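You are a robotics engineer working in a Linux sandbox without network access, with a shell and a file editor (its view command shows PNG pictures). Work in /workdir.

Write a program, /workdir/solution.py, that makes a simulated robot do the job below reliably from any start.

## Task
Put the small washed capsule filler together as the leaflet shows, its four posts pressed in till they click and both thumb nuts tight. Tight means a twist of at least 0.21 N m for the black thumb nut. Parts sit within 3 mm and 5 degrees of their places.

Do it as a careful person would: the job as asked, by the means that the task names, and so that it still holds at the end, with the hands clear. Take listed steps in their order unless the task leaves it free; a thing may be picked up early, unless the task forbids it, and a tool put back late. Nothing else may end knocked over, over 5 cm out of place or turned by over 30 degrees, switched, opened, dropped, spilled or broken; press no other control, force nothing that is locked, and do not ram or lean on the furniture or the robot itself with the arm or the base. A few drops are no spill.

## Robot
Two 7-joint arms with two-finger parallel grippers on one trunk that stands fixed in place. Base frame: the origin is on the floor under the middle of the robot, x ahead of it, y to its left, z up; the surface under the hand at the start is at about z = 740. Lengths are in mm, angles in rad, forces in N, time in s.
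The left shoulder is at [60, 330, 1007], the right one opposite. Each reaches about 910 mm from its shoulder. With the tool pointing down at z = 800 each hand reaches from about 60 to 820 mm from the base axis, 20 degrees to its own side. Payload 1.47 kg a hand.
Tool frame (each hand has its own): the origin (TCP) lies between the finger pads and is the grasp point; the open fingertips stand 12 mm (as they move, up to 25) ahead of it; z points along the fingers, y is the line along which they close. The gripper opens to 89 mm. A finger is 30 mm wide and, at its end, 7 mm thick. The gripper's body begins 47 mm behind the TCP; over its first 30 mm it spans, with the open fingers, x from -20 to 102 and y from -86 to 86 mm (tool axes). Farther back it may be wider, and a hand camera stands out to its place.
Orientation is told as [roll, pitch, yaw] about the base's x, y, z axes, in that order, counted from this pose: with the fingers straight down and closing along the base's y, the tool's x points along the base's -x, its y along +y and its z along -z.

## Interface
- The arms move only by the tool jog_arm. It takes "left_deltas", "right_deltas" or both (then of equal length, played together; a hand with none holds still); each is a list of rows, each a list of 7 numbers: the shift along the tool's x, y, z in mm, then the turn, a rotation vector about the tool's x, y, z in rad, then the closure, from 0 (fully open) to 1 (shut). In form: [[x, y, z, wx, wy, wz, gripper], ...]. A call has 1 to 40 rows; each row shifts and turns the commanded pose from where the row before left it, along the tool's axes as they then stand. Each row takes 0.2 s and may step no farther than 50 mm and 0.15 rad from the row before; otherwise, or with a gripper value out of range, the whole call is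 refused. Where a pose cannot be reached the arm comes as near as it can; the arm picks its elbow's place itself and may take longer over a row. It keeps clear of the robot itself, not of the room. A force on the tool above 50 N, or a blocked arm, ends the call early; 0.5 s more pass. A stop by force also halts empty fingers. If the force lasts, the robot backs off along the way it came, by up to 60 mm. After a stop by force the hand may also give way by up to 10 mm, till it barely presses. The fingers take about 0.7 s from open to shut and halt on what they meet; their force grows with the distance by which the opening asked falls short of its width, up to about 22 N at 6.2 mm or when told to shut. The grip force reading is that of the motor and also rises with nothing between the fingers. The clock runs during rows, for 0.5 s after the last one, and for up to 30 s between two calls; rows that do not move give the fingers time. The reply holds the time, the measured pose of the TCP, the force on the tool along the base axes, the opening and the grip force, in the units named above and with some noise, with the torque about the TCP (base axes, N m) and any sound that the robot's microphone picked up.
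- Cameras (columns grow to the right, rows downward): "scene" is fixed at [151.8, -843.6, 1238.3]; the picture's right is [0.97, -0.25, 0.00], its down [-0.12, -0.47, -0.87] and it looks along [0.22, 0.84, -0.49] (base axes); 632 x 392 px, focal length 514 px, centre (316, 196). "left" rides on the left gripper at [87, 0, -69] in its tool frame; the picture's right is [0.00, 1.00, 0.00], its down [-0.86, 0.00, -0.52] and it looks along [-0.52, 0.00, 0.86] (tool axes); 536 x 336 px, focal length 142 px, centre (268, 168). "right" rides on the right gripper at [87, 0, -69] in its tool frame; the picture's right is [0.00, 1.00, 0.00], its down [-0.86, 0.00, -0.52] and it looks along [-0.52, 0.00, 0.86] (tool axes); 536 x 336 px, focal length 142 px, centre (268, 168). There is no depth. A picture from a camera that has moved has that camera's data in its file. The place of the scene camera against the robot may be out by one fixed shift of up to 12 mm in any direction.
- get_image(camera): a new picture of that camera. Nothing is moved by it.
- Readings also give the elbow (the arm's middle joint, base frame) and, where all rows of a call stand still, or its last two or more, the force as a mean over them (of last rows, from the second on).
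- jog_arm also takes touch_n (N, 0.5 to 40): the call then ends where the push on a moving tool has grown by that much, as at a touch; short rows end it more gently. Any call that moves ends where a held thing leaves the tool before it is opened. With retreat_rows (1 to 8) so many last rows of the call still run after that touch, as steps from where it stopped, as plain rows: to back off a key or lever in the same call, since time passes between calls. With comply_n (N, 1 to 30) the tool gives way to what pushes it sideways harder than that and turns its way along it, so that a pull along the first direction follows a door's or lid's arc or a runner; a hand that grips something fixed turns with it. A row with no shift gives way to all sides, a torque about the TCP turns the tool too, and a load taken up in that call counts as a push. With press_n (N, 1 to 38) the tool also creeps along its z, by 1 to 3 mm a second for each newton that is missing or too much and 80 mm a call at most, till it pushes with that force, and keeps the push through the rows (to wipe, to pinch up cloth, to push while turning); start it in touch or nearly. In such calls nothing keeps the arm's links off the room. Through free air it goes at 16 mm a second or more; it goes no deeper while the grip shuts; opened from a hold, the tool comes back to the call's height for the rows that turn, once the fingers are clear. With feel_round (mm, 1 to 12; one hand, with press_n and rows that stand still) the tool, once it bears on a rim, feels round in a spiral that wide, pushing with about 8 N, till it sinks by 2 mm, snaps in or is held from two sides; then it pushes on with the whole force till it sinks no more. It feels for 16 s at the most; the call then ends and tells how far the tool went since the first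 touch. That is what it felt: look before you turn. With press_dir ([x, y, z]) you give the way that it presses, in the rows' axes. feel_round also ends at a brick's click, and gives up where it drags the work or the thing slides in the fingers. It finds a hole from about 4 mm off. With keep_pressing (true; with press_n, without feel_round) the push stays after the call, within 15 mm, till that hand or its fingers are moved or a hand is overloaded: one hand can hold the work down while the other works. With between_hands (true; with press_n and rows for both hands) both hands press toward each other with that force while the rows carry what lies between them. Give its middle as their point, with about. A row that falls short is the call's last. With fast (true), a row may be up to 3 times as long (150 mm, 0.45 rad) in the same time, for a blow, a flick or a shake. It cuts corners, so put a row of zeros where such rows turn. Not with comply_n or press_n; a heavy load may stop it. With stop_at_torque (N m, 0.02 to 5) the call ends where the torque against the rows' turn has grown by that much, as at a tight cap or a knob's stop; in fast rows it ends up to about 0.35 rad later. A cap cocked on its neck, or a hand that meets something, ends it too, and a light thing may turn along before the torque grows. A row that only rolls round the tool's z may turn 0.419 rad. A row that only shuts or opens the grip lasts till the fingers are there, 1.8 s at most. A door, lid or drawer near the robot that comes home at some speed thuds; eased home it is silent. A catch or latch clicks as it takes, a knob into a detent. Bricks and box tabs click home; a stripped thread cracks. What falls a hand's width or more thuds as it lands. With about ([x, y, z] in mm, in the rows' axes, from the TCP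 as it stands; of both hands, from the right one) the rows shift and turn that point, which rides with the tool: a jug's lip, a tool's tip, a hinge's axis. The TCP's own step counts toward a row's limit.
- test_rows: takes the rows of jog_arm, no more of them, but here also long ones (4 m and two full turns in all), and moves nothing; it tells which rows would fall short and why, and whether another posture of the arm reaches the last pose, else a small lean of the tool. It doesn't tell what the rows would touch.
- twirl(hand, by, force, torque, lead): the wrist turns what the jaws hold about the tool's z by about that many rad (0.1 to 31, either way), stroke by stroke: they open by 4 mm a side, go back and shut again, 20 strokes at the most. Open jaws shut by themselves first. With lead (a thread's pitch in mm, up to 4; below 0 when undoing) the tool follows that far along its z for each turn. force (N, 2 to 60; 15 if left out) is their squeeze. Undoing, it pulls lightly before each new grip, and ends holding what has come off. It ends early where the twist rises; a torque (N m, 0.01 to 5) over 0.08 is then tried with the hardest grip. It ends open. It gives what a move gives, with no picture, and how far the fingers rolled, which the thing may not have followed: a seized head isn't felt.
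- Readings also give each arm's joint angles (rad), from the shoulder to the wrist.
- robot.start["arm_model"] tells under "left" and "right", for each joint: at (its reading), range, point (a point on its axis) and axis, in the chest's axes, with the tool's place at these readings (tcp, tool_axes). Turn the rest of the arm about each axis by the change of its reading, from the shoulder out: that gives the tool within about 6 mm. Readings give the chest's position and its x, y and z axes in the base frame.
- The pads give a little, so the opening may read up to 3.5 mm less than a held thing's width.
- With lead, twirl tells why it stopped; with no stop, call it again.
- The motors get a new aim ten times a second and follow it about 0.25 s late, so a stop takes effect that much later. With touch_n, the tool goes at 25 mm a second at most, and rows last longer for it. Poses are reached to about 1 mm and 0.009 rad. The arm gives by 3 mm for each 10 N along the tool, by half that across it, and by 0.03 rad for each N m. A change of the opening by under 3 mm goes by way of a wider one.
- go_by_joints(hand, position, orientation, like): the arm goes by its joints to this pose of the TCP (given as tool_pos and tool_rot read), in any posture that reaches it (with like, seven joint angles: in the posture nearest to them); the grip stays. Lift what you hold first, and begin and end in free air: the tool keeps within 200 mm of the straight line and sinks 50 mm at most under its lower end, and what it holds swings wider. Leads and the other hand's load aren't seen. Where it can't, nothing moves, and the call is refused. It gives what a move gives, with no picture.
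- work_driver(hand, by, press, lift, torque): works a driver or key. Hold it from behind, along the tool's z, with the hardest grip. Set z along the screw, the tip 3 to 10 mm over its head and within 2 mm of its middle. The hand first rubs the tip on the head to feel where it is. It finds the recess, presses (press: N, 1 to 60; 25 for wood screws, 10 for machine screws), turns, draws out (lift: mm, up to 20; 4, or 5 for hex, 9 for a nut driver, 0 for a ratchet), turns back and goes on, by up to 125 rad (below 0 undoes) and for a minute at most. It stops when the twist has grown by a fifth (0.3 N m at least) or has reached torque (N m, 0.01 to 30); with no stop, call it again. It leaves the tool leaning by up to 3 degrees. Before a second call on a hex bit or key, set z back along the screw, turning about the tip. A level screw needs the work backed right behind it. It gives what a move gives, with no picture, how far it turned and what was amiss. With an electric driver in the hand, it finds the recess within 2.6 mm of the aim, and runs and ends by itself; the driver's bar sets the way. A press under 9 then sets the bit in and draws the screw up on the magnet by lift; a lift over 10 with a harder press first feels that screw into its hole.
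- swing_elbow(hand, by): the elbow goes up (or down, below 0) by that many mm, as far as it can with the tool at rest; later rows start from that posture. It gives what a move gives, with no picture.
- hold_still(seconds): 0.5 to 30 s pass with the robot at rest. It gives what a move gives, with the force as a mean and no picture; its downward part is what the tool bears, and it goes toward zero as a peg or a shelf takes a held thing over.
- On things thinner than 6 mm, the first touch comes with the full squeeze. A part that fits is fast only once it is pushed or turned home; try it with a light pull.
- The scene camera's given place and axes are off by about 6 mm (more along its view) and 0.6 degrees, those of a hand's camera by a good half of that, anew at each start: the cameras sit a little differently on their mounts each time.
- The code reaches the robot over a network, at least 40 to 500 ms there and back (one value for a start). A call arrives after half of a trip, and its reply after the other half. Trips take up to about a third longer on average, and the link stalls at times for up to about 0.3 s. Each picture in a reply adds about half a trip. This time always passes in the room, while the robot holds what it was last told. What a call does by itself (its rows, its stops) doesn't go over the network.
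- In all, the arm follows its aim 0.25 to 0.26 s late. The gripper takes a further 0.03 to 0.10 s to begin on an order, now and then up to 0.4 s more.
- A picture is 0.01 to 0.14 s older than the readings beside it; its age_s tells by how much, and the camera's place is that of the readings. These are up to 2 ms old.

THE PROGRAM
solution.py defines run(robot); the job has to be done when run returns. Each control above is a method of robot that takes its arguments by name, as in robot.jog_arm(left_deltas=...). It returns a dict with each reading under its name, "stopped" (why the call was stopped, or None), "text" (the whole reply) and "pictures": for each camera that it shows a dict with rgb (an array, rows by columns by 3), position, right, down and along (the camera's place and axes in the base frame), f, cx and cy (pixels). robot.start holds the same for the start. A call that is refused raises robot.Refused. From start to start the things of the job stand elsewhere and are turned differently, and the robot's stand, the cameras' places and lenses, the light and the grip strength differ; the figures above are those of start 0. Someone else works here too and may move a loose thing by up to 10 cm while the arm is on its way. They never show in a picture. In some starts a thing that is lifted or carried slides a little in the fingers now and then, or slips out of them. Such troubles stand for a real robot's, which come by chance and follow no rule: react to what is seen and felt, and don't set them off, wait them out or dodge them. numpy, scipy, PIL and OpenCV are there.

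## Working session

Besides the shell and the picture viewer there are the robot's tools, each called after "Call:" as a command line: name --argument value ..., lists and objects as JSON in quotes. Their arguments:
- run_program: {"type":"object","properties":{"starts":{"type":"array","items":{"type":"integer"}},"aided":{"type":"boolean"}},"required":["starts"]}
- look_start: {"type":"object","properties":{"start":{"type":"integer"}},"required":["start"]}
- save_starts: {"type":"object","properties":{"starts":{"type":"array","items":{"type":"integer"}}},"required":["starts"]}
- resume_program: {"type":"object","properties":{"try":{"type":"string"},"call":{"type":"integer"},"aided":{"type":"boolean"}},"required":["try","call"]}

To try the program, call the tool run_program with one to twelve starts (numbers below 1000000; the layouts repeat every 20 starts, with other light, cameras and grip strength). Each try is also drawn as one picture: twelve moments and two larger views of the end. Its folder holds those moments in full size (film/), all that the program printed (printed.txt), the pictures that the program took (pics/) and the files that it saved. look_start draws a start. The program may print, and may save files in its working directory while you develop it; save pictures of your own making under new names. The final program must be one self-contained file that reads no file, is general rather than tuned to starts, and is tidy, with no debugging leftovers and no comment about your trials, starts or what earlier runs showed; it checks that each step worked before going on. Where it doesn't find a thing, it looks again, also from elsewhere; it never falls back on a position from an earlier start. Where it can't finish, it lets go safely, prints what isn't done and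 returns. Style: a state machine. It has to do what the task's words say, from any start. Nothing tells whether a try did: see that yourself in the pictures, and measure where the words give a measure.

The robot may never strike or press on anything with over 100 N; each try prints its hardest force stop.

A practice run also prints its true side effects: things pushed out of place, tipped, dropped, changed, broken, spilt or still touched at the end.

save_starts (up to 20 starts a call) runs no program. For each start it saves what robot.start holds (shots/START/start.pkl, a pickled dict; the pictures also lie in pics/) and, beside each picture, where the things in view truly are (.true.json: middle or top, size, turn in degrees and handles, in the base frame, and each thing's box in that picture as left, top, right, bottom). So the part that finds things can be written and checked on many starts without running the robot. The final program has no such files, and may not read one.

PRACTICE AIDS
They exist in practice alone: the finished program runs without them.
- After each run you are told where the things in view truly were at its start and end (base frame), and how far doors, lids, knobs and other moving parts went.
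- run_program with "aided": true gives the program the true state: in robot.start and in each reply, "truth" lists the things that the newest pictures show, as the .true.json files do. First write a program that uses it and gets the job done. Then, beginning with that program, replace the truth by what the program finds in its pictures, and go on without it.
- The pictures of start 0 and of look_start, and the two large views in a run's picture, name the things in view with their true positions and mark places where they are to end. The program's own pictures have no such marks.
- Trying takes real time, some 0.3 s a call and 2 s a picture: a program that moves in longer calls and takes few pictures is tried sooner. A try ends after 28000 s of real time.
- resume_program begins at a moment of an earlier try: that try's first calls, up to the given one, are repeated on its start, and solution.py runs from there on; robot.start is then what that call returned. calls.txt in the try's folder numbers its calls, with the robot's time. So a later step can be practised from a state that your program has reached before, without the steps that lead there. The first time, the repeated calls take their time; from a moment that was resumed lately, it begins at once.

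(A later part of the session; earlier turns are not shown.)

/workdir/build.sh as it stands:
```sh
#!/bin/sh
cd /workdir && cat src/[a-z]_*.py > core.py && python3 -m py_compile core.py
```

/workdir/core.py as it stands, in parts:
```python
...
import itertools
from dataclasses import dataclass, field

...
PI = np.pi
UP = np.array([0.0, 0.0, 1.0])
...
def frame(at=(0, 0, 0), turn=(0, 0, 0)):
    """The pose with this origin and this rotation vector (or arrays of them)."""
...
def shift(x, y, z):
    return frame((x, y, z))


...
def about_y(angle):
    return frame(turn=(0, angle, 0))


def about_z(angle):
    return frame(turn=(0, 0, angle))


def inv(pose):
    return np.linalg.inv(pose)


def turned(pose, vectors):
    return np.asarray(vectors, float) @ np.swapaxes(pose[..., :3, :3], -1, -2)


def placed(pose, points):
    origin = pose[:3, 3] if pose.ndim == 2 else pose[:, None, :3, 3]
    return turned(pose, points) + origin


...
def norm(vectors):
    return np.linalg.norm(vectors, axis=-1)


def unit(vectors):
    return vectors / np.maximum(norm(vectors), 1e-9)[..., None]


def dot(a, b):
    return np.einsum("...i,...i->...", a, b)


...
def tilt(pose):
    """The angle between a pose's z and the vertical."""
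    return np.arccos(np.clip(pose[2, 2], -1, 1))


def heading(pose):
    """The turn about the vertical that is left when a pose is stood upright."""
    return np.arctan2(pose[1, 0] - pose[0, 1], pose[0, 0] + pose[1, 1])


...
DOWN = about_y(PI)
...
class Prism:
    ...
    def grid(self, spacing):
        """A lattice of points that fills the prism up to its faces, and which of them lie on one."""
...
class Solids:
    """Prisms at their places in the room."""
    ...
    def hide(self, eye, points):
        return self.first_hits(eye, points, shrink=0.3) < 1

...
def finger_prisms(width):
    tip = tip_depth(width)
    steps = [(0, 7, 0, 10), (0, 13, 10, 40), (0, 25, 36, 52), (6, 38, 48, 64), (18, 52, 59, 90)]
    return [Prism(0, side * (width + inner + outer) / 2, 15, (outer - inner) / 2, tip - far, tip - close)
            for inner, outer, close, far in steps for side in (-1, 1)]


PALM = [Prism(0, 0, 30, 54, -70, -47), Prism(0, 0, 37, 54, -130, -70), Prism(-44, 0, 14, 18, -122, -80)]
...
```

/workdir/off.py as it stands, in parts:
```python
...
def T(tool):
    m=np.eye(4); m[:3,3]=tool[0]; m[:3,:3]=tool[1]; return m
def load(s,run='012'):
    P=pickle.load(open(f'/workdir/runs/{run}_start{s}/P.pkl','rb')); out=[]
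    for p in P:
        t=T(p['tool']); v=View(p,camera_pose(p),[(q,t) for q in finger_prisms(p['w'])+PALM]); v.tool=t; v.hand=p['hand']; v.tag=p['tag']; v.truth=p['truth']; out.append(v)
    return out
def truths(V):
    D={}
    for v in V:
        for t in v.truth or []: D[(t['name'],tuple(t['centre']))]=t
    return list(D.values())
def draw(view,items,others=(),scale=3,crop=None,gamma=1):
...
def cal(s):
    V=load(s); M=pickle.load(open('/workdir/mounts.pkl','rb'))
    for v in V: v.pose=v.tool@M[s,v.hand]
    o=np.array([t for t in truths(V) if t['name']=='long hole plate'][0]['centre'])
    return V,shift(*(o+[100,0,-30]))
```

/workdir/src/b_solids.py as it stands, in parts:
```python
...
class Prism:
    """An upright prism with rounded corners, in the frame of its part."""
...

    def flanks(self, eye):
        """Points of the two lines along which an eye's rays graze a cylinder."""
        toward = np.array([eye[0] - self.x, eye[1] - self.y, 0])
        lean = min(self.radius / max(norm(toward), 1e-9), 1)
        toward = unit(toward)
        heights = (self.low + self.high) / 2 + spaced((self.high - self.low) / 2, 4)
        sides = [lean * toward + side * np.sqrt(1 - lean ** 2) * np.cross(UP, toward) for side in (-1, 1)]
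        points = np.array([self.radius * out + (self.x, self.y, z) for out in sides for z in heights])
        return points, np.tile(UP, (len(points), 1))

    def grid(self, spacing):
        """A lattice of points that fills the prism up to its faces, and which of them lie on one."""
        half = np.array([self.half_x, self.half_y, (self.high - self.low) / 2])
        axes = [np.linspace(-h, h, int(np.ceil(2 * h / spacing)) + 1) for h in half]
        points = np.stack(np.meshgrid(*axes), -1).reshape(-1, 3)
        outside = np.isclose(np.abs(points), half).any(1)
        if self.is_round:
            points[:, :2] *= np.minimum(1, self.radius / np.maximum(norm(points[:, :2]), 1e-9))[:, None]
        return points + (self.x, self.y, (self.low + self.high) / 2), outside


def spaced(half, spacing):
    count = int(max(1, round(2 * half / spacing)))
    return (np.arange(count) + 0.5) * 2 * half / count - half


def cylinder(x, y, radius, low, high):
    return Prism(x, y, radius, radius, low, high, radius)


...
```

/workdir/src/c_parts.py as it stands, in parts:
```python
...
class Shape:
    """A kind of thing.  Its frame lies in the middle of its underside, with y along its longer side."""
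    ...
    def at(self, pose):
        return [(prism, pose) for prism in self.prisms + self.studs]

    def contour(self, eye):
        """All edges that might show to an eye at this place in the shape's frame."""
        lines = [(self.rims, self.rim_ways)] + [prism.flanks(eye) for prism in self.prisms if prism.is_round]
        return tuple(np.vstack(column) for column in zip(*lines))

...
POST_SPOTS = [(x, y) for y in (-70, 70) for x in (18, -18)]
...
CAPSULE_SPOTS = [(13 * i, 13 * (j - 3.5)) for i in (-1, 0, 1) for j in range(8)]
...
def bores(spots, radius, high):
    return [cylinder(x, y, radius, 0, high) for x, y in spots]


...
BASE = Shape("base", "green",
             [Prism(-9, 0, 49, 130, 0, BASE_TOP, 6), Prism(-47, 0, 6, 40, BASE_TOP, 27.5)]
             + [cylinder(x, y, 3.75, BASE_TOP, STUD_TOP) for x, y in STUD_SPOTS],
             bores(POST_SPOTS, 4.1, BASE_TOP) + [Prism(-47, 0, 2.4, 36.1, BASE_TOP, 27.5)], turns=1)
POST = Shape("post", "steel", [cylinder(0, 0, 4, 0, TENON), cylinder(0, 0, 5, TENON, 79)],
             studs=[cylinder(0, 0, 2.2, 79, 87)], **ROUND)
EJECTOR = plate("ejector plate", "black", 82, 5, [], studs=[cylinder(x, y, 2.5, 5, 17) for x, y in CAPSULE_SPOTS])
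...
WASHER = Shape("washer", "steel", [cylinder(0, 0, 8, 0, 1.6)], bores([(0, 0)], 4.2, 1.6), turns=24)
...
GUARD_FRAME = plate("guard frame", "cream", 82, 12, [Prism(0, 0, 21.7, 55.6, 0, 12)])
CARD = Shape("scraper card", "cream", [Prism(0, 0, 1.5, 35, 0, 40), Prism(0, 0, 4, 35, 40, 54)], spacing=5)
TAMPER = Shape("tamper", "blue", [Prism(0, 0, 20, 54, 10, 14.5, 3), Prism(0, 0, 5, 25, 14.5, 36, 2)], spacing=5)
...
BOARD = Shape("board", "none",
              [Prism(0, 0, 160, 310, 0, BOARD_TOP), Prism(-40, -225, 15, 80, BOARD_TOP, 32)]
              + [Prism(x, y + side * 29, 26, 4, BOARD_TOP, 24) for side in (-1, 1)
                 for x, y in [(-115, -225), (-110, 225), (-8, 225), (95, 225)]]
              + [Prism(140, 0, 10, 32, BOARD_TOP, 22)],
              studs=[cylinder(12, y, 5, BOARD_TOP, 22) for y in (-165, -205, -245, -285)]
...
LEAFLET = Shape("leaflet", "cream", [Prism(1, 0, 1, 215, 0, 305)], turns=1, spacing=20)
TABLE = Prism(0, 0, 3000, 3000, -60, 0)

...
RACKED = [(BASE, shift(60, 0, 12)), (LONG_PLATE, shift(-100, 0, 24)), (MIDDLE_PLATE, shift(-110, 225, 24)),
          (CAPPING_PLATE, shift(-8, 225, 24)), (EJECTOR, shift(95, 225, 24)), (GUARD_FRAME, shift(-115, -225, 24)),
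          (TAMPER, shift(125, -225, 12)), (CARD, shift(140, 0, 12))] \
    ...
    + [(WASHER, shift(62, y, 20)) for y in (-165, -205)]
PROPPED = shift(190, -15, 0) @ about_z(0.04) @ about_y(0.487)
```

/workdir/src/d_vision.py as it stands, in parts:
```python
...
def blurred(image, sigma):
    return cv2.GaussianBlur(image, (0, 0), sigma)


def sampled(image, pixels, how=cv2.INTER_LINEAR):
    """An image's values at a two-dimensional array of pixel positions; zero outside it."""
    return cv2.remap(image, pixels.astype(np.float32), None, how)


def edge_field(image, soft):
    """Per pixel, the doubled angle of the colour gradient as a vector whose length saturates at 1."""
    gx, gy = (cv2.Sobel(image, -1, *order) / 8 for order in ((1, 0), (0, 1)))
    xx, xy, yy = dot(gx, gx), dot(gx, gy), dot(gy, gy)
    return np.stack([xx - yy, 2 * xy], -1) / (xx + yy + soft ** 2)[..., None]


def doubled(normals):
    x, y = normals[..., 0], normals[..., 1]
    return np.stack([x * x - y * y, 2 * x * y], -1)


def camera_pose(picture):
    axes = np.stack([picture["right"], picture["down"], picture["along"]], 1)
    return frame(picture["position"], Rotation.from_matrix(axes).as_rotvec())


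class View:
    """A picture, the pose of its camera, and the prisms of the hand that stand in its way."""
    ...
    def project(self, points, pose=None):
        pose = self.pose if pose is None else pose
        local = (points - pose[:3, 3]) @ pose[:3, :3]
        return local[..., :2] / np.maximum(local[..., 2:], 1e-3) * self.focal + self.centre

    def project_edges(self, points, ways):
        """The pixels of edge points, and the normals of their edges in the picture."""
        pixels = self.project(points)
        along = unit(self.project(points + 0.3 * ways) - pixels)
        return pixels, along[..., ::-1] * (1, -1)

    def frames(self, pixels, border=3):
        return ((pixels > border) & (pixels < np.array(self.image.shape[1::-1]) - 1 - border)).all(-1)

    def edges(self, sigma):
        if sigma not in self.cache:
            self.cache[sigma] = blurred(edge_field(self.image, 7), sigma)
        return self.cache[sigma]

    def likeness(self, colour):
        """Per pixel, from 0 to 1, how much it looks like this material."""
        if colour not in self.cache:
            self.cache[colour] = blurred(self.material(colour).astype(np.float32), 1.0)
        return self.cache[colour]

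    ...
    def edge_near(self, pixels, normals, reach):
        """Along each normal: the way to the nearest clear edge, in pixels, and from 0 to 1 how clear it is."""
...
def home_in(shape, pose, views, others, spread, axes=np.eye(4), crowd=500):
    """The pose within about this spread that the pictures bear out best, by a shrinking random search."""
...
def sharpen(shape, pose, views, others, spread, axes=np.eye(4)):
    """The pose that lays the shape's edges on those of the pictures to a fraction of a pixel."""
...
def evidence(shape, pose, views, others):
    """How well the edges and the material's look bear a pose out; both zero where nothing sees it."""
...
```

View /workdir/v/a.png

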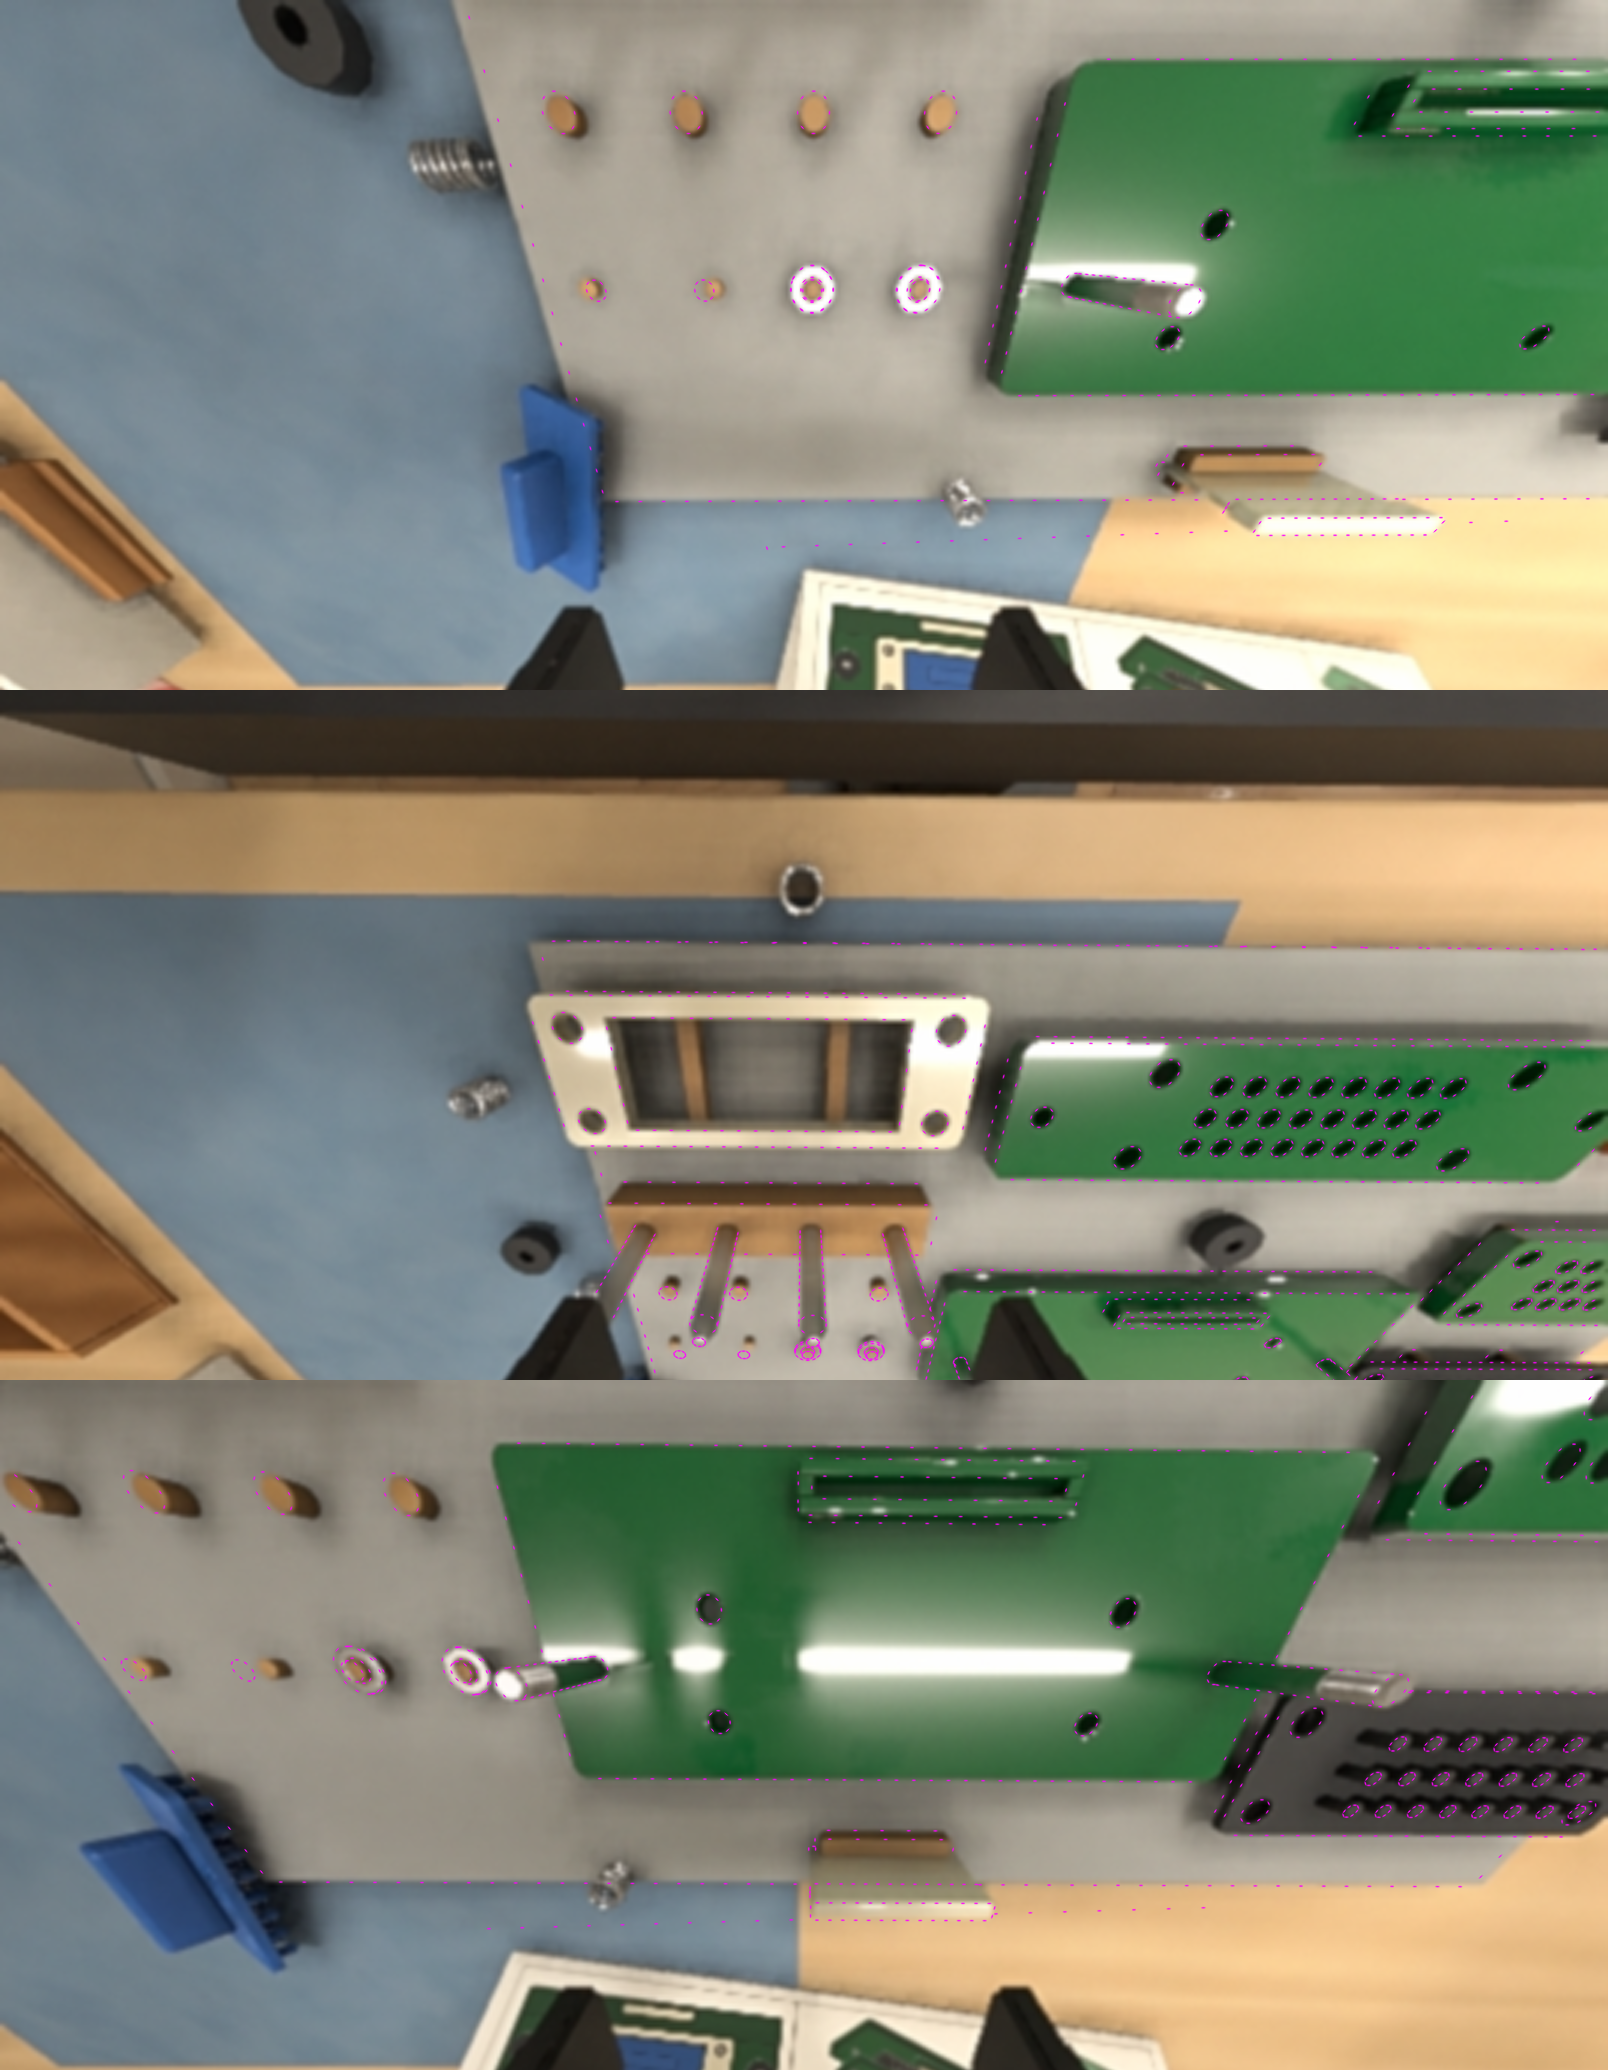

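```bash
cd /workdir
cat > src/e_search.py <<'EOF'
# ---------------------------------------------------------------- searching the table

class PlanView:
    """Several views laid over one another on a level plane, where only what lies in that plane stays sharp."""

    def __init__(self, views, centre, half, cell, z, colour):
        axes = [middle + np.arange(-reach, reach, cell) for middle, reach in zip(centre, half)]
        self.points = np.stack(np.meshgrid(*axes, [z], indexing="ij"), -1)[:, :, 0]
        self.cell = cell
        total, weights = 0.0, 1e-12
        for view in views:
            pixels = view.project(self.points)
            weight = sampled(view.unblocked(), pixels) * (view.eye[2] - z) / norm(self.points - view.eye) ** 4
            edges = blurred(edge_field(sampled(view.image, pixels), 7), 0.8)[..., ::-1] * (1, -1)
            layers = np.dstack([edges[..., ::-1] * (1, 1), sampled(view.likeness(colour), pixels)])
            total, weights = total + layers * weight[..., None], weights + weight
        self.layers = (total / weights[..., None]).astype(np.float32)

    def match(self, points, ways, bulk):
        """For each cell, the agreement of these edges and this material when they are laid around it."""
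        reach = int(np.abs(np.vstack([points, bulk])[:, :2]).max() / self.cell) + 2
        pattern = np.zeros((2 * reach + 1, 2 * reach + 1, 3), np.float32)
        for where, layers, values in ((points, slice(0, 2), doubled(ways[:, :2]) / len(points)),
                                      (bulk, slice(2, 3), 0.5 / len(bulk))):
            rows, columns = (np.round(where[:, :2] / self.cell).astype(int) + reach).T
            np.add.at(pattern[..., layers], (rows, columns), values)
        return sum(cv2.filter2D(self.layers[..., k], -1, pattern[..., k], borderType=cv2.BORDER_CONSTANT)
                   for k in range(3))


def at_rest(shape, rest):
    """The shape in this attitude, its middle over the origin and its lowest point at height zero."""
    middle = placed(rest, shape.middle)
    return shift(-middle[0], -middle[1], -placed(rest, shape.skin)[:, 2].min()) @ rest


def seen_from_above(shape, pose):
    """The edges that show from above, as far as they lie at about one height; and that height."""
    eye = np.array([0, 0, 1e4])
    points, ways = shape.contour(placed(inv(pose), eye))
    points, ways = placed(pose, points), turned(pose, ways)
    seen = ~Solids(shape.at(pose)).hide(eye, points) & (np.abs(ways[:, 2]) < 0.5)
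    level = np.percentile(points[seen, 2], 70)
    seen &= np.abs(points[:, 2] - level) < 5
    return points[seen], unit(ways[seen] * (1, 1, 0)), level


def likely_poses(shape, views, centre, half, floors, cell=2.0, count=8):
    """For each way of lying and each floor height, the poses at which the views look most like the shape."""
    poses = []
    for rest, floor in itertools.product(shape.rests, floors):
        pose = at_rest(shape, rest)
        points, ways, level = seen_from_above(shape, pose)
        plan = PlanView(views, centre, half, cell, floor + level, shape.colour)
        if shape.turns > 2 and tilt(rest) == 0:
            yaws = [0.0]
        else:
            yaws = np.linspace(0, 2 * PI, 2 * int(np.clip(shape.size / cell, 8, 48)), endpoint=False)
            yaws = yaws[:len(yaws) // 2] if shape.turns == 2 or shape.reversible else yaws
        bulk = placed(pose, shape.bulk)
        merits = np.array([plan.match(*(turned(about_z(yaw), some) for some in (points, ways, bulk))) for yaw in yaws])
        merit, best = merits.max(0), merits.argmax(0)
        peaks = np.argwhere(merit == ndimage.maximum_filter(merit, int(16 / cell)))
        for cell_at in sorted(map(tuple, peaks), key=lambda at: -merit[at])[:count]:
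            x, y, _ = plan.points[cell_at]
            poses.append((merit[cell_at], shift(x, y, floor) @ about_z(yaws[best[cell_at]]) @ pose))
    return [pose for _, pose in sorted(poses, key=lambda entry: -entry[0])]


EOF
python3 - <<'EOF'
import re
p='/workdir/src/e_search.py'; s=open(p).read()
s=s.replace("""            edges = blurred(edge_field(sampled(view.image, pixels), 7), 0.8)[..., ::-1] * (1, -1)
            layers = np.dstack([edges[..., ::-1] * (1, 1), sampled(view.likeness(colour), pixels)])
""","""            edges = blurred(edge_field(sampled(view.image, pixels), 7), 0.8)
            layers = np.dstack([edges, sampled(view.likeness(colour), pixels)])
""").replace("doubled(ways[:, :2]) / len(points)","doubled(ways[:, :2] * (1, -1)) / len(points)")
open(p,'w').write(s)
p='/workdir/src/d_vision.py'; s=open(p).read()
s=s.replace('''    def edges(self, sigma):''','''    def unblocked(self):
        """Per pixel, 1 where the view is neither cut off by the picture's rim nor by the hand."""
        if "unblocked" not in self.cache:
            mask = np.pad(np.ones(np.array(self.image.shape[:2]) - 2, np.float32), 1)
            for prism, pose in self.blinds:
                corners = np.clip(self.project(placed(pose, prism.grid(1e3)[0])), -5e3, 5e3)
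                cv2.fillConvexPoly(mask, cv2.convexHull(corners.astype(np.int32)), 0)
            self.cache["unblocked"] = cv2.erode(mask, np.ones((7, 7)))
        return self.cache["unblocked"]

    def edges(self, sigma):''')
open(p,'w').write(s)
p='/workdir/src/c_parts.py'; s=open(p).read()
s=s.replace('''PROPPED = shift''','''KIT = Shape("kit", "green", [replace(shape.prisms[0], x=shape.prisms[0].x + pose[0, 3], y=pose[1, 3], low=pose[2, 3],
                                     high=pose[2, 3] + shape.prisms[0].high) for shape, pose in RACKED[:4]], turns=1)
PROPPED = shift''')
open(p,'w').write(s)
p='/workdir/src/a_head.py'; s=open(p).read()
s=s.replace("from dataclasses import dataclass, field","from dataclasses import dataclass, field, replace")
open(p,'w').write(s)
EOF
./build.sh
cat >> off.py <<'EOF'
import json,glob
def start_views(s):
    st=pickle.load(open(f'/workdir/shots/{s}/start.pkl','rb')); V=[]
    for c,p in st['pictures'].items():
        bl=[]
        if c!='scene':
            t=frame(st[c+'_tool_pos'],Rotation.from_euler('xyz',st[c+'_tool_rot']).as_rotvec())@DOWN; bl=[(q,t) for q in finger_prisms(89)+PALM]
        v=View(p,camera_pose(p),bl); v.hand=c; V.append(v)
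    TT={}
    for f in glob.glob(f'/workdir/shots/{s}/pics/*.true.json'):
        for t in json.load(open(f))['things']: TT[(t['name'],tuple(t['centre']))]=t
    o=np.array([t for t in TT.values() if t['name']=='long hole plate'][0]['centre'])
    return V,shift(*(o+[100,0,-30])),list(TT.values())
EOF
cat > t2.py <<'EOF'
from off import *
ims=[]
for s in range(20):
    V,B,_=start_views(s); t=time.time()
    C=likely_poses(KIT,V,(450,0),(400,600),[740],cell=5,count=3)
    F=[home_in(KIT,c,V,[],(8,8,3,.005,.005,.04)) for c in C]; E=[evidence(KIT,f,V,[]) for f in F]
    b=F[0]; oth=BOARD.at(b)
    L=home_in(LEAFLET,B@PROPPED,V,oth,(30,40,2,.003,.02,.15),crowd=1500); l=inv(B)@L
    print(s,(inv(B)@C[0])[:2,3],(inv(B)@b)[:3,3],round(np.degrees(heading(b)),1),np.array([e[0]+.5*e[1] for e in E]),'leaf',l[:3,3],np.degrees([heading(l),tilt(l)]),np.array(evidence(LEAFLET,L,V,oth)),round(time.time()-t,1))
    if s in(0,1,2,3,5,15): ims.append(draw([v for v in V if v.hand=='scene'][0],[(LEAFLET,L),(KIT,b)],scale=2))
grid(ims,cols=2,scale=.65)
EOF
python3 t2.py
```

```text
0 [ 0. -5.] [-0.22 -5.5  -2.95] 0.4 [0.91 0.91 0.8 ] leaf [187.34 -14.36   8.6 ] [ 2.14 27.79] [0.69 0.71] 2.3
1 [0. 0.] [ 2.   -0.16 -3.52] -0.1 [1.   0.78 0.59] leaf [224.38  20.73  -8.99] [ 8.02 30.04] [0.74 0.67] 2.2
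2 [ 5. -5.] [ 2.49 -1.61 -1.3 ] -0.2 [1.05 0.57 0.55] leaf [226.12  -2.3    2.73] [-0.86 26.28] [0.78 0.74] 2.1
3 [0. 0.] [-3.11  1.98 -3.61] -0.1 [1.07 0.97 0.7 ] leaf [226.29  61.92  -1.4 ] [ 1.98 30.07] [0.63 0.59] 2.2
4 [5. 0.] [ 2.01  0.23 -1.28] -0.1 [1.14 0.74 0.56] leaf [251.42  18.56  -8.07] [-13.4   30.31] [0.77 0.78] 2.2
5 [5. 0.] [ 0.82 -0.65 -4.26] 0.1 [1.   0.86 0.99] leaf [190.99  52.23   2.62] [-6.24 29.18] [0.35 0.64] 2.4
6 [ 0. -5.] [-2.43 -4.93 -1.28] -0.1 [0.97 0.72 0.7 ] leaf [255.    28.    -4.13] [ 3.63 25.33] [0.62 0.65] 2.2
7 [ 0. -5.] [ 0.95 -5.14 -4.35] 0.1 [1.08 0.95 0.61] leaf [205.17  56.93   0.96] [ 0.21 29.49] [0.66 0.66] 2.3
8 [0. 0.] [-2.33 -2.    1.45] -0.1 [0.99 0.57 0.56] leaf [208.89   4.27  -3.49] [ 6.71 28.67] [0.77 0.7 ] 2.3
9 [0. 0.] [-2.29 -1.2  -4.71] -0.1 [0.9  0.66 0.53] leaf [231.46  49.21 -12.17] [-1.87 28.28] [0.73 0.71] 2.5
10 [ 5. -5.] [ 1.75 -2.31 -3.44] 0.1 [1.08 0.88 0.66] leaf [252.33   1.75   1.25] [-0.71 27.81] [0.68 0.68] 2.3
11 [0. 0.] [-2.84 -0.68 -4.04] -0.1 [1.03 0.85 0.66] leaf [234.17  31.72  -8.87] [-7.48 26.71] [0.56 0.69] 3.1
12 [0. 5.] [ 1.41  4.92 -7.07] 0.2 [0.88 0.61 0.58] leaf [242.95   7.43  -6.05] [-2.43 26.05] [0.51 0.72] 2.4
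13 [0. 0.] [ 1.35  1.78 -5.34] -0.1 [1.   0.63 0.58] leaf [250.21  16.81 -10.43] [-7.04 29.64] [0.7  0.67] 2.3
14 [5. 0.] [ 5.49 -0.09 -0.2 ] 0.2 [1.15 0.64 0.55] leaf [229.47  -9.2    4.19] [ 3.09 28.13] [0.78 0.72] 2.3
15 [0. 0.] [ 2.1   0.1  -7.94] 0.4 [0.9  0.88 0.59] leaf [260.82  15.56  -2.04] [-10.37  26.36] [0.6  0.78] 2.4
16 [0. 0.] [ 0.41 -1.55 -5.3 ] 0.1 [0.89 0.84 0.52] leaf [236.33  13.5   -3.59] [ 1.93 27.19] [0.53 0.71] 2.4
17 [0. 5.] [ -2.25   4.62 -10.33] 0.1 [1.05 0.66 0.64] leaf [226.93 -11.41  -5.03] [-6.83 27.71] [0.61 0.66] 2.9
18 [5. 0.] [ 2.17  2.85 -0.09] 0.3 [1.14 0.74 0.56] leaf [239.85  18.52   1.36] [11.57 26.83] [0.72 0.8 ] 3.0
19 [ 0. -5.] [-1.14 -3.5  -2.83] -0.4 [0.94 0.8  0.73] leaf [247.83 -24.9    1.4 ] [-3.29 28.62] [0.75 0.63] 2.4
```

View /workdir/v/a.png

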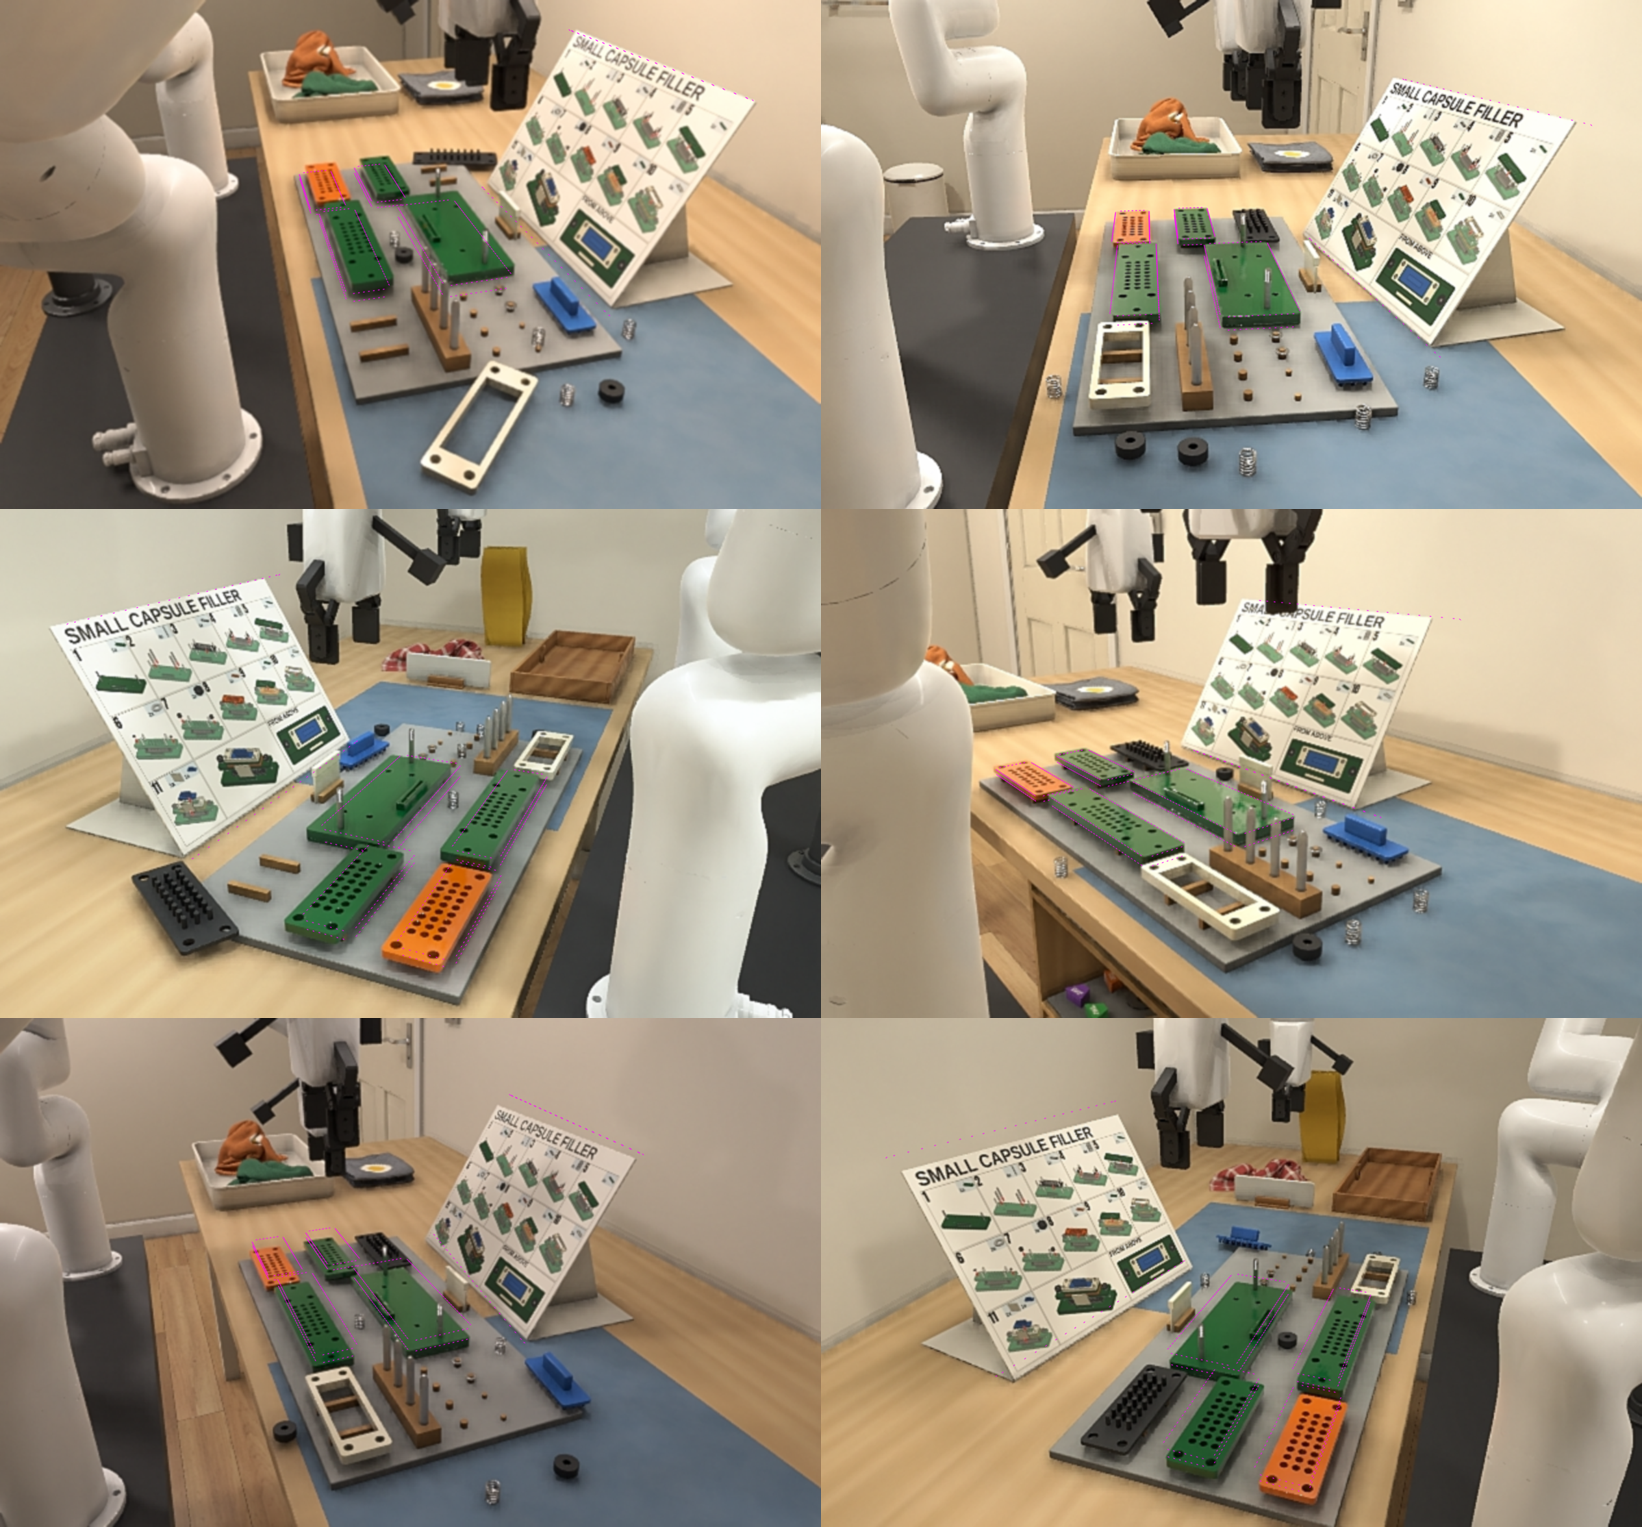

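```bash
cd /workdir && python3 - <<'EOF'
p='/workdir/src/b_solids.py'; s=open(p).read()
old=s[s.index("    def flanks"):s.index("    def grid")]
new='''    def flanks(self, eye, spacing):
        """Points of the upright lines along which an eye's rays graze a cylinder, or of a sharp prism's corners."""
        if self.is_round:
            toward = np.array([eye[0] - self.x, eye[1] - self.y, 0])
            lean, toward = min(self.radius / max(norm(toward), 1e-9), 1), unit(toward)
            feet = [self.radius * (lean * toward + side * np.sqrt(1 - lean ** 2) * np.cross(UP, toward))
                    for side in (-1, 1)]
        elif self.radius == 0:
            feet = [np.array([a * self.half_x, b * self.half_y, 0]) for a in (-1, 1) for b in (-1, 1)]
        else:
            feet = []
        heights = (self.low + self.high) / 2 + spaced((self.high - self.low) / 2, spacing)
        points = np.array([foot + (self.x, self.y, z) for foot in feet for z in heights]).reshape(-1, 3)
        return points, np.tile(UP, (len(points), 1))

'''
s=s.replace(old,new); open(p,'w').write(s)
p='/workdir/src/c_parts.py'; s=open(p).read()
s=s.replace("[prism.flanks(eye) for prism in self.prisms if prism.is_round]","[prism.flanks(eye, 0.6 * self.spacing) for prism in self.prisms]")
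s=s.replace("PROPPED = shift(190, -15, 0) @ about_z(0.04) @","PROPPED = shift(225, 15, 0) @")
open(p,'w').write(s)
EOF
./build.sh
cat > dims.py <<'EOF'
from off import *
D={s:cal(s) for s in (0,4,9,12,15,19)}
def room(B,skip): return [q for s,p in [(BOARD,np.eye(4))]+RACKED if s not in skip for q in s.at(B@p)]
def dimfit(name,make,p0,cases,step=.5,iters=4,reach=(3,2.5,1.5,1.5),prior=5):
    # cases: (pose,views,others,spread or None)
    p=np.array(p0,float)
    for it in range(iters):
        sh=make(*p); A=[];b=[]
        for k,(pose,V,oth,spread) in enumerate(cases):
            if spread is not None: pose=sharpen(sh,pose,V,oth,np.array(spread)); cases[k]=(pose,V,oth,spread)
            for v in V:
                eye=placed(inv(pose),v.eye); P,W=sh.contour(eye); at=placed(pose,P)
                seen=v.frames(v.project(at))&~Solids(oth+v.blinds+sh.at(pose)).hide(v.eye,at)&(norm(at-v.eye)<330)
                if seen.sum()<4: continue
                px,n=v.project_edges(at[seen],turned(pose,W[seen])); way,cl=v.edge_near(px,n,reach[it])
                J=[]
                for i in range(len(p)):
                    q=p.copy(); q[i]+=1e-3; key=(it,i)
                    if key not in cache: cache[key]=make(*q)
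                    P2=cache[key].contour(eye)[0]
                    J.append(dot(v.project(placed(pose,P2[seen]))-px,n)/1e-3 if len(P2)==len(P) else 0*way)
                w=cl/np.sqrt(1+(way/reach[it]*2)**2); A.append(np.array(J).T*w[:,None]); b.append(way*w)
        A=np.vstack(A+[np.eye(len(p))/prior]); b=np.concatenate(b+[np.zeros(len(p))]); p=p+np.linalg.lstsq(A,b,rcond=None)[0]; cache.clear()
    print(name,p,'+-',.5*np.sqrt(np.diag(np.linalg.inv(A.T@A))))
    return p
cache={}
if __name__=='__main__':
    fixed=lambda skip,rel=np.eye(4),S=D: [(D[s][1]@rel,D[s][0],room(D[s][1],skip),None) for s in S]
    sh=lambda pr,ho=[],st=[],sp=7.03: Shape('x','none',pr,ho,st,spacing=sp)
    dimfit('board',lambda x,y,a,b,h:sh([Prism(x,y,a,b,0,h)]),[0,0,160,312,12.1],fixed([BOARD]))
    dimfit('rack',lambda x,y,a,b,h:sh([Prism(x,y,a,b,12,h)]),[-40,-225,15,78,32],fixed([BOARD]))
    for y in (-165,-285): dimfit('peg',lambda x,y,r,h:sh([cylinder(x,y,r,12,h)]),[12,y,4.5,20.3],fixed([BOARD]))
    for y in (-241,-287): dimfit('npeg',lambda x,y,r,h:sh([cylinder(x,y,r,12,h)]),[62,y,3.2,18],fixed([BOARD]))
    dimfit('rails',lambda x,y,a,b,h,d:sh([Prism(x,y+k*d,a,b,12,h) for k in(-1,1)]),[-115,-225,26,4,24,29],fixed([BOARD,GUARD_FRAME],S=[0]))
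    dimfit('rails e',lambda x,y,a,b,h,d:sh([Prism(x,y+k*d,a,b,12,h) for k in(-1,1)]),[95,225,26,4,24,29],fixed([BOARD,EJECTOR],S=[0]))
    dimfit('holder',lambda x,y,a,b,h:sh([Prism(x,y,a,b,12,h)]),[140,0,10,32,22],fixed([BOARD]))
    dimfit('card',lambda t,a,b,m,h:sh([Prism(0,0,t,a,0,m),Prism(0,0,b,a,m,h)],sp=5.03),[1.5,35,4,40,54],fixed([CARD],shift(140,0,12)))
    dimfit('tamper',lambda a,b,l,m,c,d,h:sh([Prism(0,0,a,b,l,m,3),Prism(0,0,c,d,m,h,2)],sp=5.03),[20,54,10,14.5,5,25,36],fixed([TAMPER],shift(125,-225,12),[0,4,19]))
    dimfit('base',lambda x,a,b,h,r:sh([Prism(x,0,a,b,0,h,6)],bores(POST_SPOTS,r,h)),[-9,49,130,17.7,4.1],fixed([BASE],shift(60,0,12)))
    dimfit('slot',lambda x,a,b,h,c,d:sh([Prism(x,0,a,b,17.7,h)],[Prism(x,0,c,d,17.7,h)]),[-47,6,40,27.5,2.4,36.1],fixed([BASE],shift(60,0,12)))
    dimfit('stud',lambda y,r,h:sh([cylinder(0,k*y,r,17.7,h) for k in(-1,1)]),[112,3.75,70],fixed([BASE],shift(60,0,12)))
    dimfit('ejector',lambda a,b,h,r,t,q:sh([Prism(0,0,a,b,0,h,6)],bores(POST_SPOTS,q,h),[cylinder(x,y,r,h,t) for x,y in CAPSULE_SPOTS]),[29,82,5,2.5,17,5.3],fixed([EJECTOR],shift(95,225,24),[4,9,12,15,19]))
    dimfit('washer',lambda r,q,z:sh([cylinder(0,0,r,z,z+1.6)],[cylinder(0,0,q,z,z+1.6)]),[8,4.2,0],fixed([WASHER],shift(62,-165,20)))
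    dimfit('post',lambda r,t,q,h:sh([cylinder(0,0,r,20,t)],[],[cylinder(0,0,q,t,h)]),[5,79,2.2,87],fixed([POST],shift(-40,-205,12)))
    dimfit('frame',lambda a,b,h,c,d:sh([Prism(0,0,a,b,0,h,6)],[Prism(0,0,c,d,0,h)]),[29,82,12,21.7,55.6],fixed([GUARD_FRAME],shift(-115,-225,24),[4,9,12,15,19]))
    cases=[]
    for s,(V,B) in D.items():
        oth=room(B,[]); L=home_in(LEAFLET,B@PROPPED,V,oth,(30,40,1,.003,.005,.15),crowd=1500); cases.append((L,V,oth,(10,10,.3,.001,.03,.05)))
    dimfit('leaflet',lambda b:sh([Prism(1,0,1,b,0,305)],sp=20.03),[210],cases,reach=(8,5,3,2))
    for c,(s,(V,B)) in zip(cases,D.items()): l=inv(B)@c[0]; print(s,l[:3,3],np.degrees([heading(l),tilt(l)]),np.array(evidence(LEAFLET,c[0],V,c[2])))
EOF
python3 dims.py
```

```text
board [  0.06   0.25 159.41 314.33  11.41] +- [0.02 0.03 0.02 0.03 0.04]
rack [ -40.15 -224.97   14.98   75.81   33.76] +- [0.02 0.04 0.02 0.04 0.05]
peg [  11.97 -164.92    4.43   20.66] +- [0.03 0.04 0.02 0.07]
peg [  11.74 -284.8     4.58   20.64] +- [0.04 0.05 0.03 0.08]
npeg [  62.07 -242.82    2.81   17.48] +- [0.05 0.06 0.04 0.12]
npeg [  61.93 -289.17    2.6    14.3 ] +- [0.06 0.07 0.04 0.12]
rails [-114.91 -224.78   28.69    3.74   23.21   30.  ] +- [0.06 0.05 0.06 0.04 0.06 0.04]
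rails e [ 94.77 225.7   24.95   3.74  23.06  30.01] +- [0.1  0.06 0.1  0.06 0.12 0.06]
holder [140.23   0.26   9.51  29.7   22.64] +- [0.08 0.05 0.08 0.05 0.07]
card [ 1.06 34.7   3.98 41.93 52.99] +- [0.04 0.02 0.03 0.08 0.03]
tamper [19.78 53.88 12.41 12.71  6.19 28.91 36.02] +- [0.03 0.06 0.08 0.06 0.05 0.15 0.09]
base [ -8.97  48.65 129.83  17.71   3.73] +- [0.01 0.01 0.02 0.02 0.02]
slot [-47.12   5.84  39.4   27.55   2.16  35.89] +- [0.01 0.02 0.04 0.03 0.02 0.06]
stud [112.13   3.68  70.36] +- [0.02 0.01 0.04]
ejector [29.22 81.78  4.73  2.62 17.06  5.17] +- [0.03 0.05 0.04 0.02 0.03 0.03]
washer [ 7.71  4.21 -0.19] +- [0.03 0.04 0.04]
post [ 4.81 79.23  1.79 86.27] +- [0.02 0.13 0.04 0.04]
frame [29.12 82.27 12.15 21.63 55.48] +- [0.02 0.03 0.03 0.02 0.04]
leaflet [210.14] +- [0.04]
0 [188.18 -12.46   6.33] [ 2.35 29.93] [0.59 0.73]
4 [231.07  16.5    5.84] [-13.3   29.61] [0.67 0.77]
9 [219.89  44.39   5.74] [-1.8  30.02] [0.62 0.71]
12 [237.75   0.81   7.41] [-3.67 30.65] [0.65 0.72]
15 [249.05  -0.21   6.28] [-10.53  30.14] [0.65 0.76]
19 [240.35 -23.18   5.94] [-2.91 30.39] [0.63 0.73]
```

```bash
cd /workdir && python3 - <<'EOF'
p='/workdir/src/c_parts.py'; s=open(p).read()
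old=s[s.index("CARD = Shape"):s.index("TABLE = Prism")]
new='''CARD = Shape("scraper card", "cream", [Prism(0, 0, 1.2, 35, 0, 42), Prism(0, 0, 4, 35, 42, 53.5)], spacing=5)
TAMPER = Shape("tamper", "blue", [Prism(0, 0, 20, 54, 8, 13, 3), Prism(0, 0, 6, 29, 13, 36, 2)], spacing=5)

BOARD_TOP = 12.0
BOARD = Shape("board", "none",
              [Prism(0, 0, 160, 315, 0, BOARD_TOP), Prism(-40, -225, 15, 76, BOARD_TOP, 34),
               Prism(140, 0, 10, 30, BOARD_TOP, 23)]
              + [Prism(x, y + side * 30, 28, 4, BOARD_TOP, 24) for side in (-1, 1)
                 for x, y in [(-115, -225), (-110, 225), (-8, 225), (95, 225)]],
              studs=[cylinder(12, y, 4.5, BOARD_TOP, 21) for y in (-165, -205, -245, -285)]
              + [cylinder(62, y, 3, BOARD_TOP, top) for y, top in ((-165, 24), (-205, 24), (-243, 18), (-289, 18))],
              turns=1, spacing=12)
LEAFLET = Shape("leaflet", "cream", [Prism(1, 0, 1, 210, 0, 297)], turns=1, spacing=20)
'''
s=s.replace(old,new).replace("PROPPED = shift(225, 15, 0) @ about_y(0.487)","PROPPED = shift(225, 10, 6) @ about_y(PI / 6)")
open(p,'w').write(s)
EOF
./build.sh; cat > t3.py <<'EOF'
from off import *
ims=[];ls=[]
for s in (0,9,19):
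    V,B=cal(s)
    for t in [t for t in truths(V) if t['name']=='coil spring'][:4]:
        c=np.array(t['centre']); W=sorted([v for v in V if sampled(v.unblocked(),v.project(c)[None,None])[0,0]>0 and v.frames(v.project(c),18)],key=lambda v:norm(v.eye-c))[:2]
        for v in W:
            u=np.round(v.project(c)).astype(int); sl=(slice(u[1]-18,u[1]+18),slice(u[0]-18,u[0]+18))
            ims.append(np.vstack([v.image[sl],np.dstack([v.likeness('coil')[sl]*255]*3)]))
grid(ims,cols=8,scale=5)
EOF
python3 t3.py
```

```text
(no output)
```

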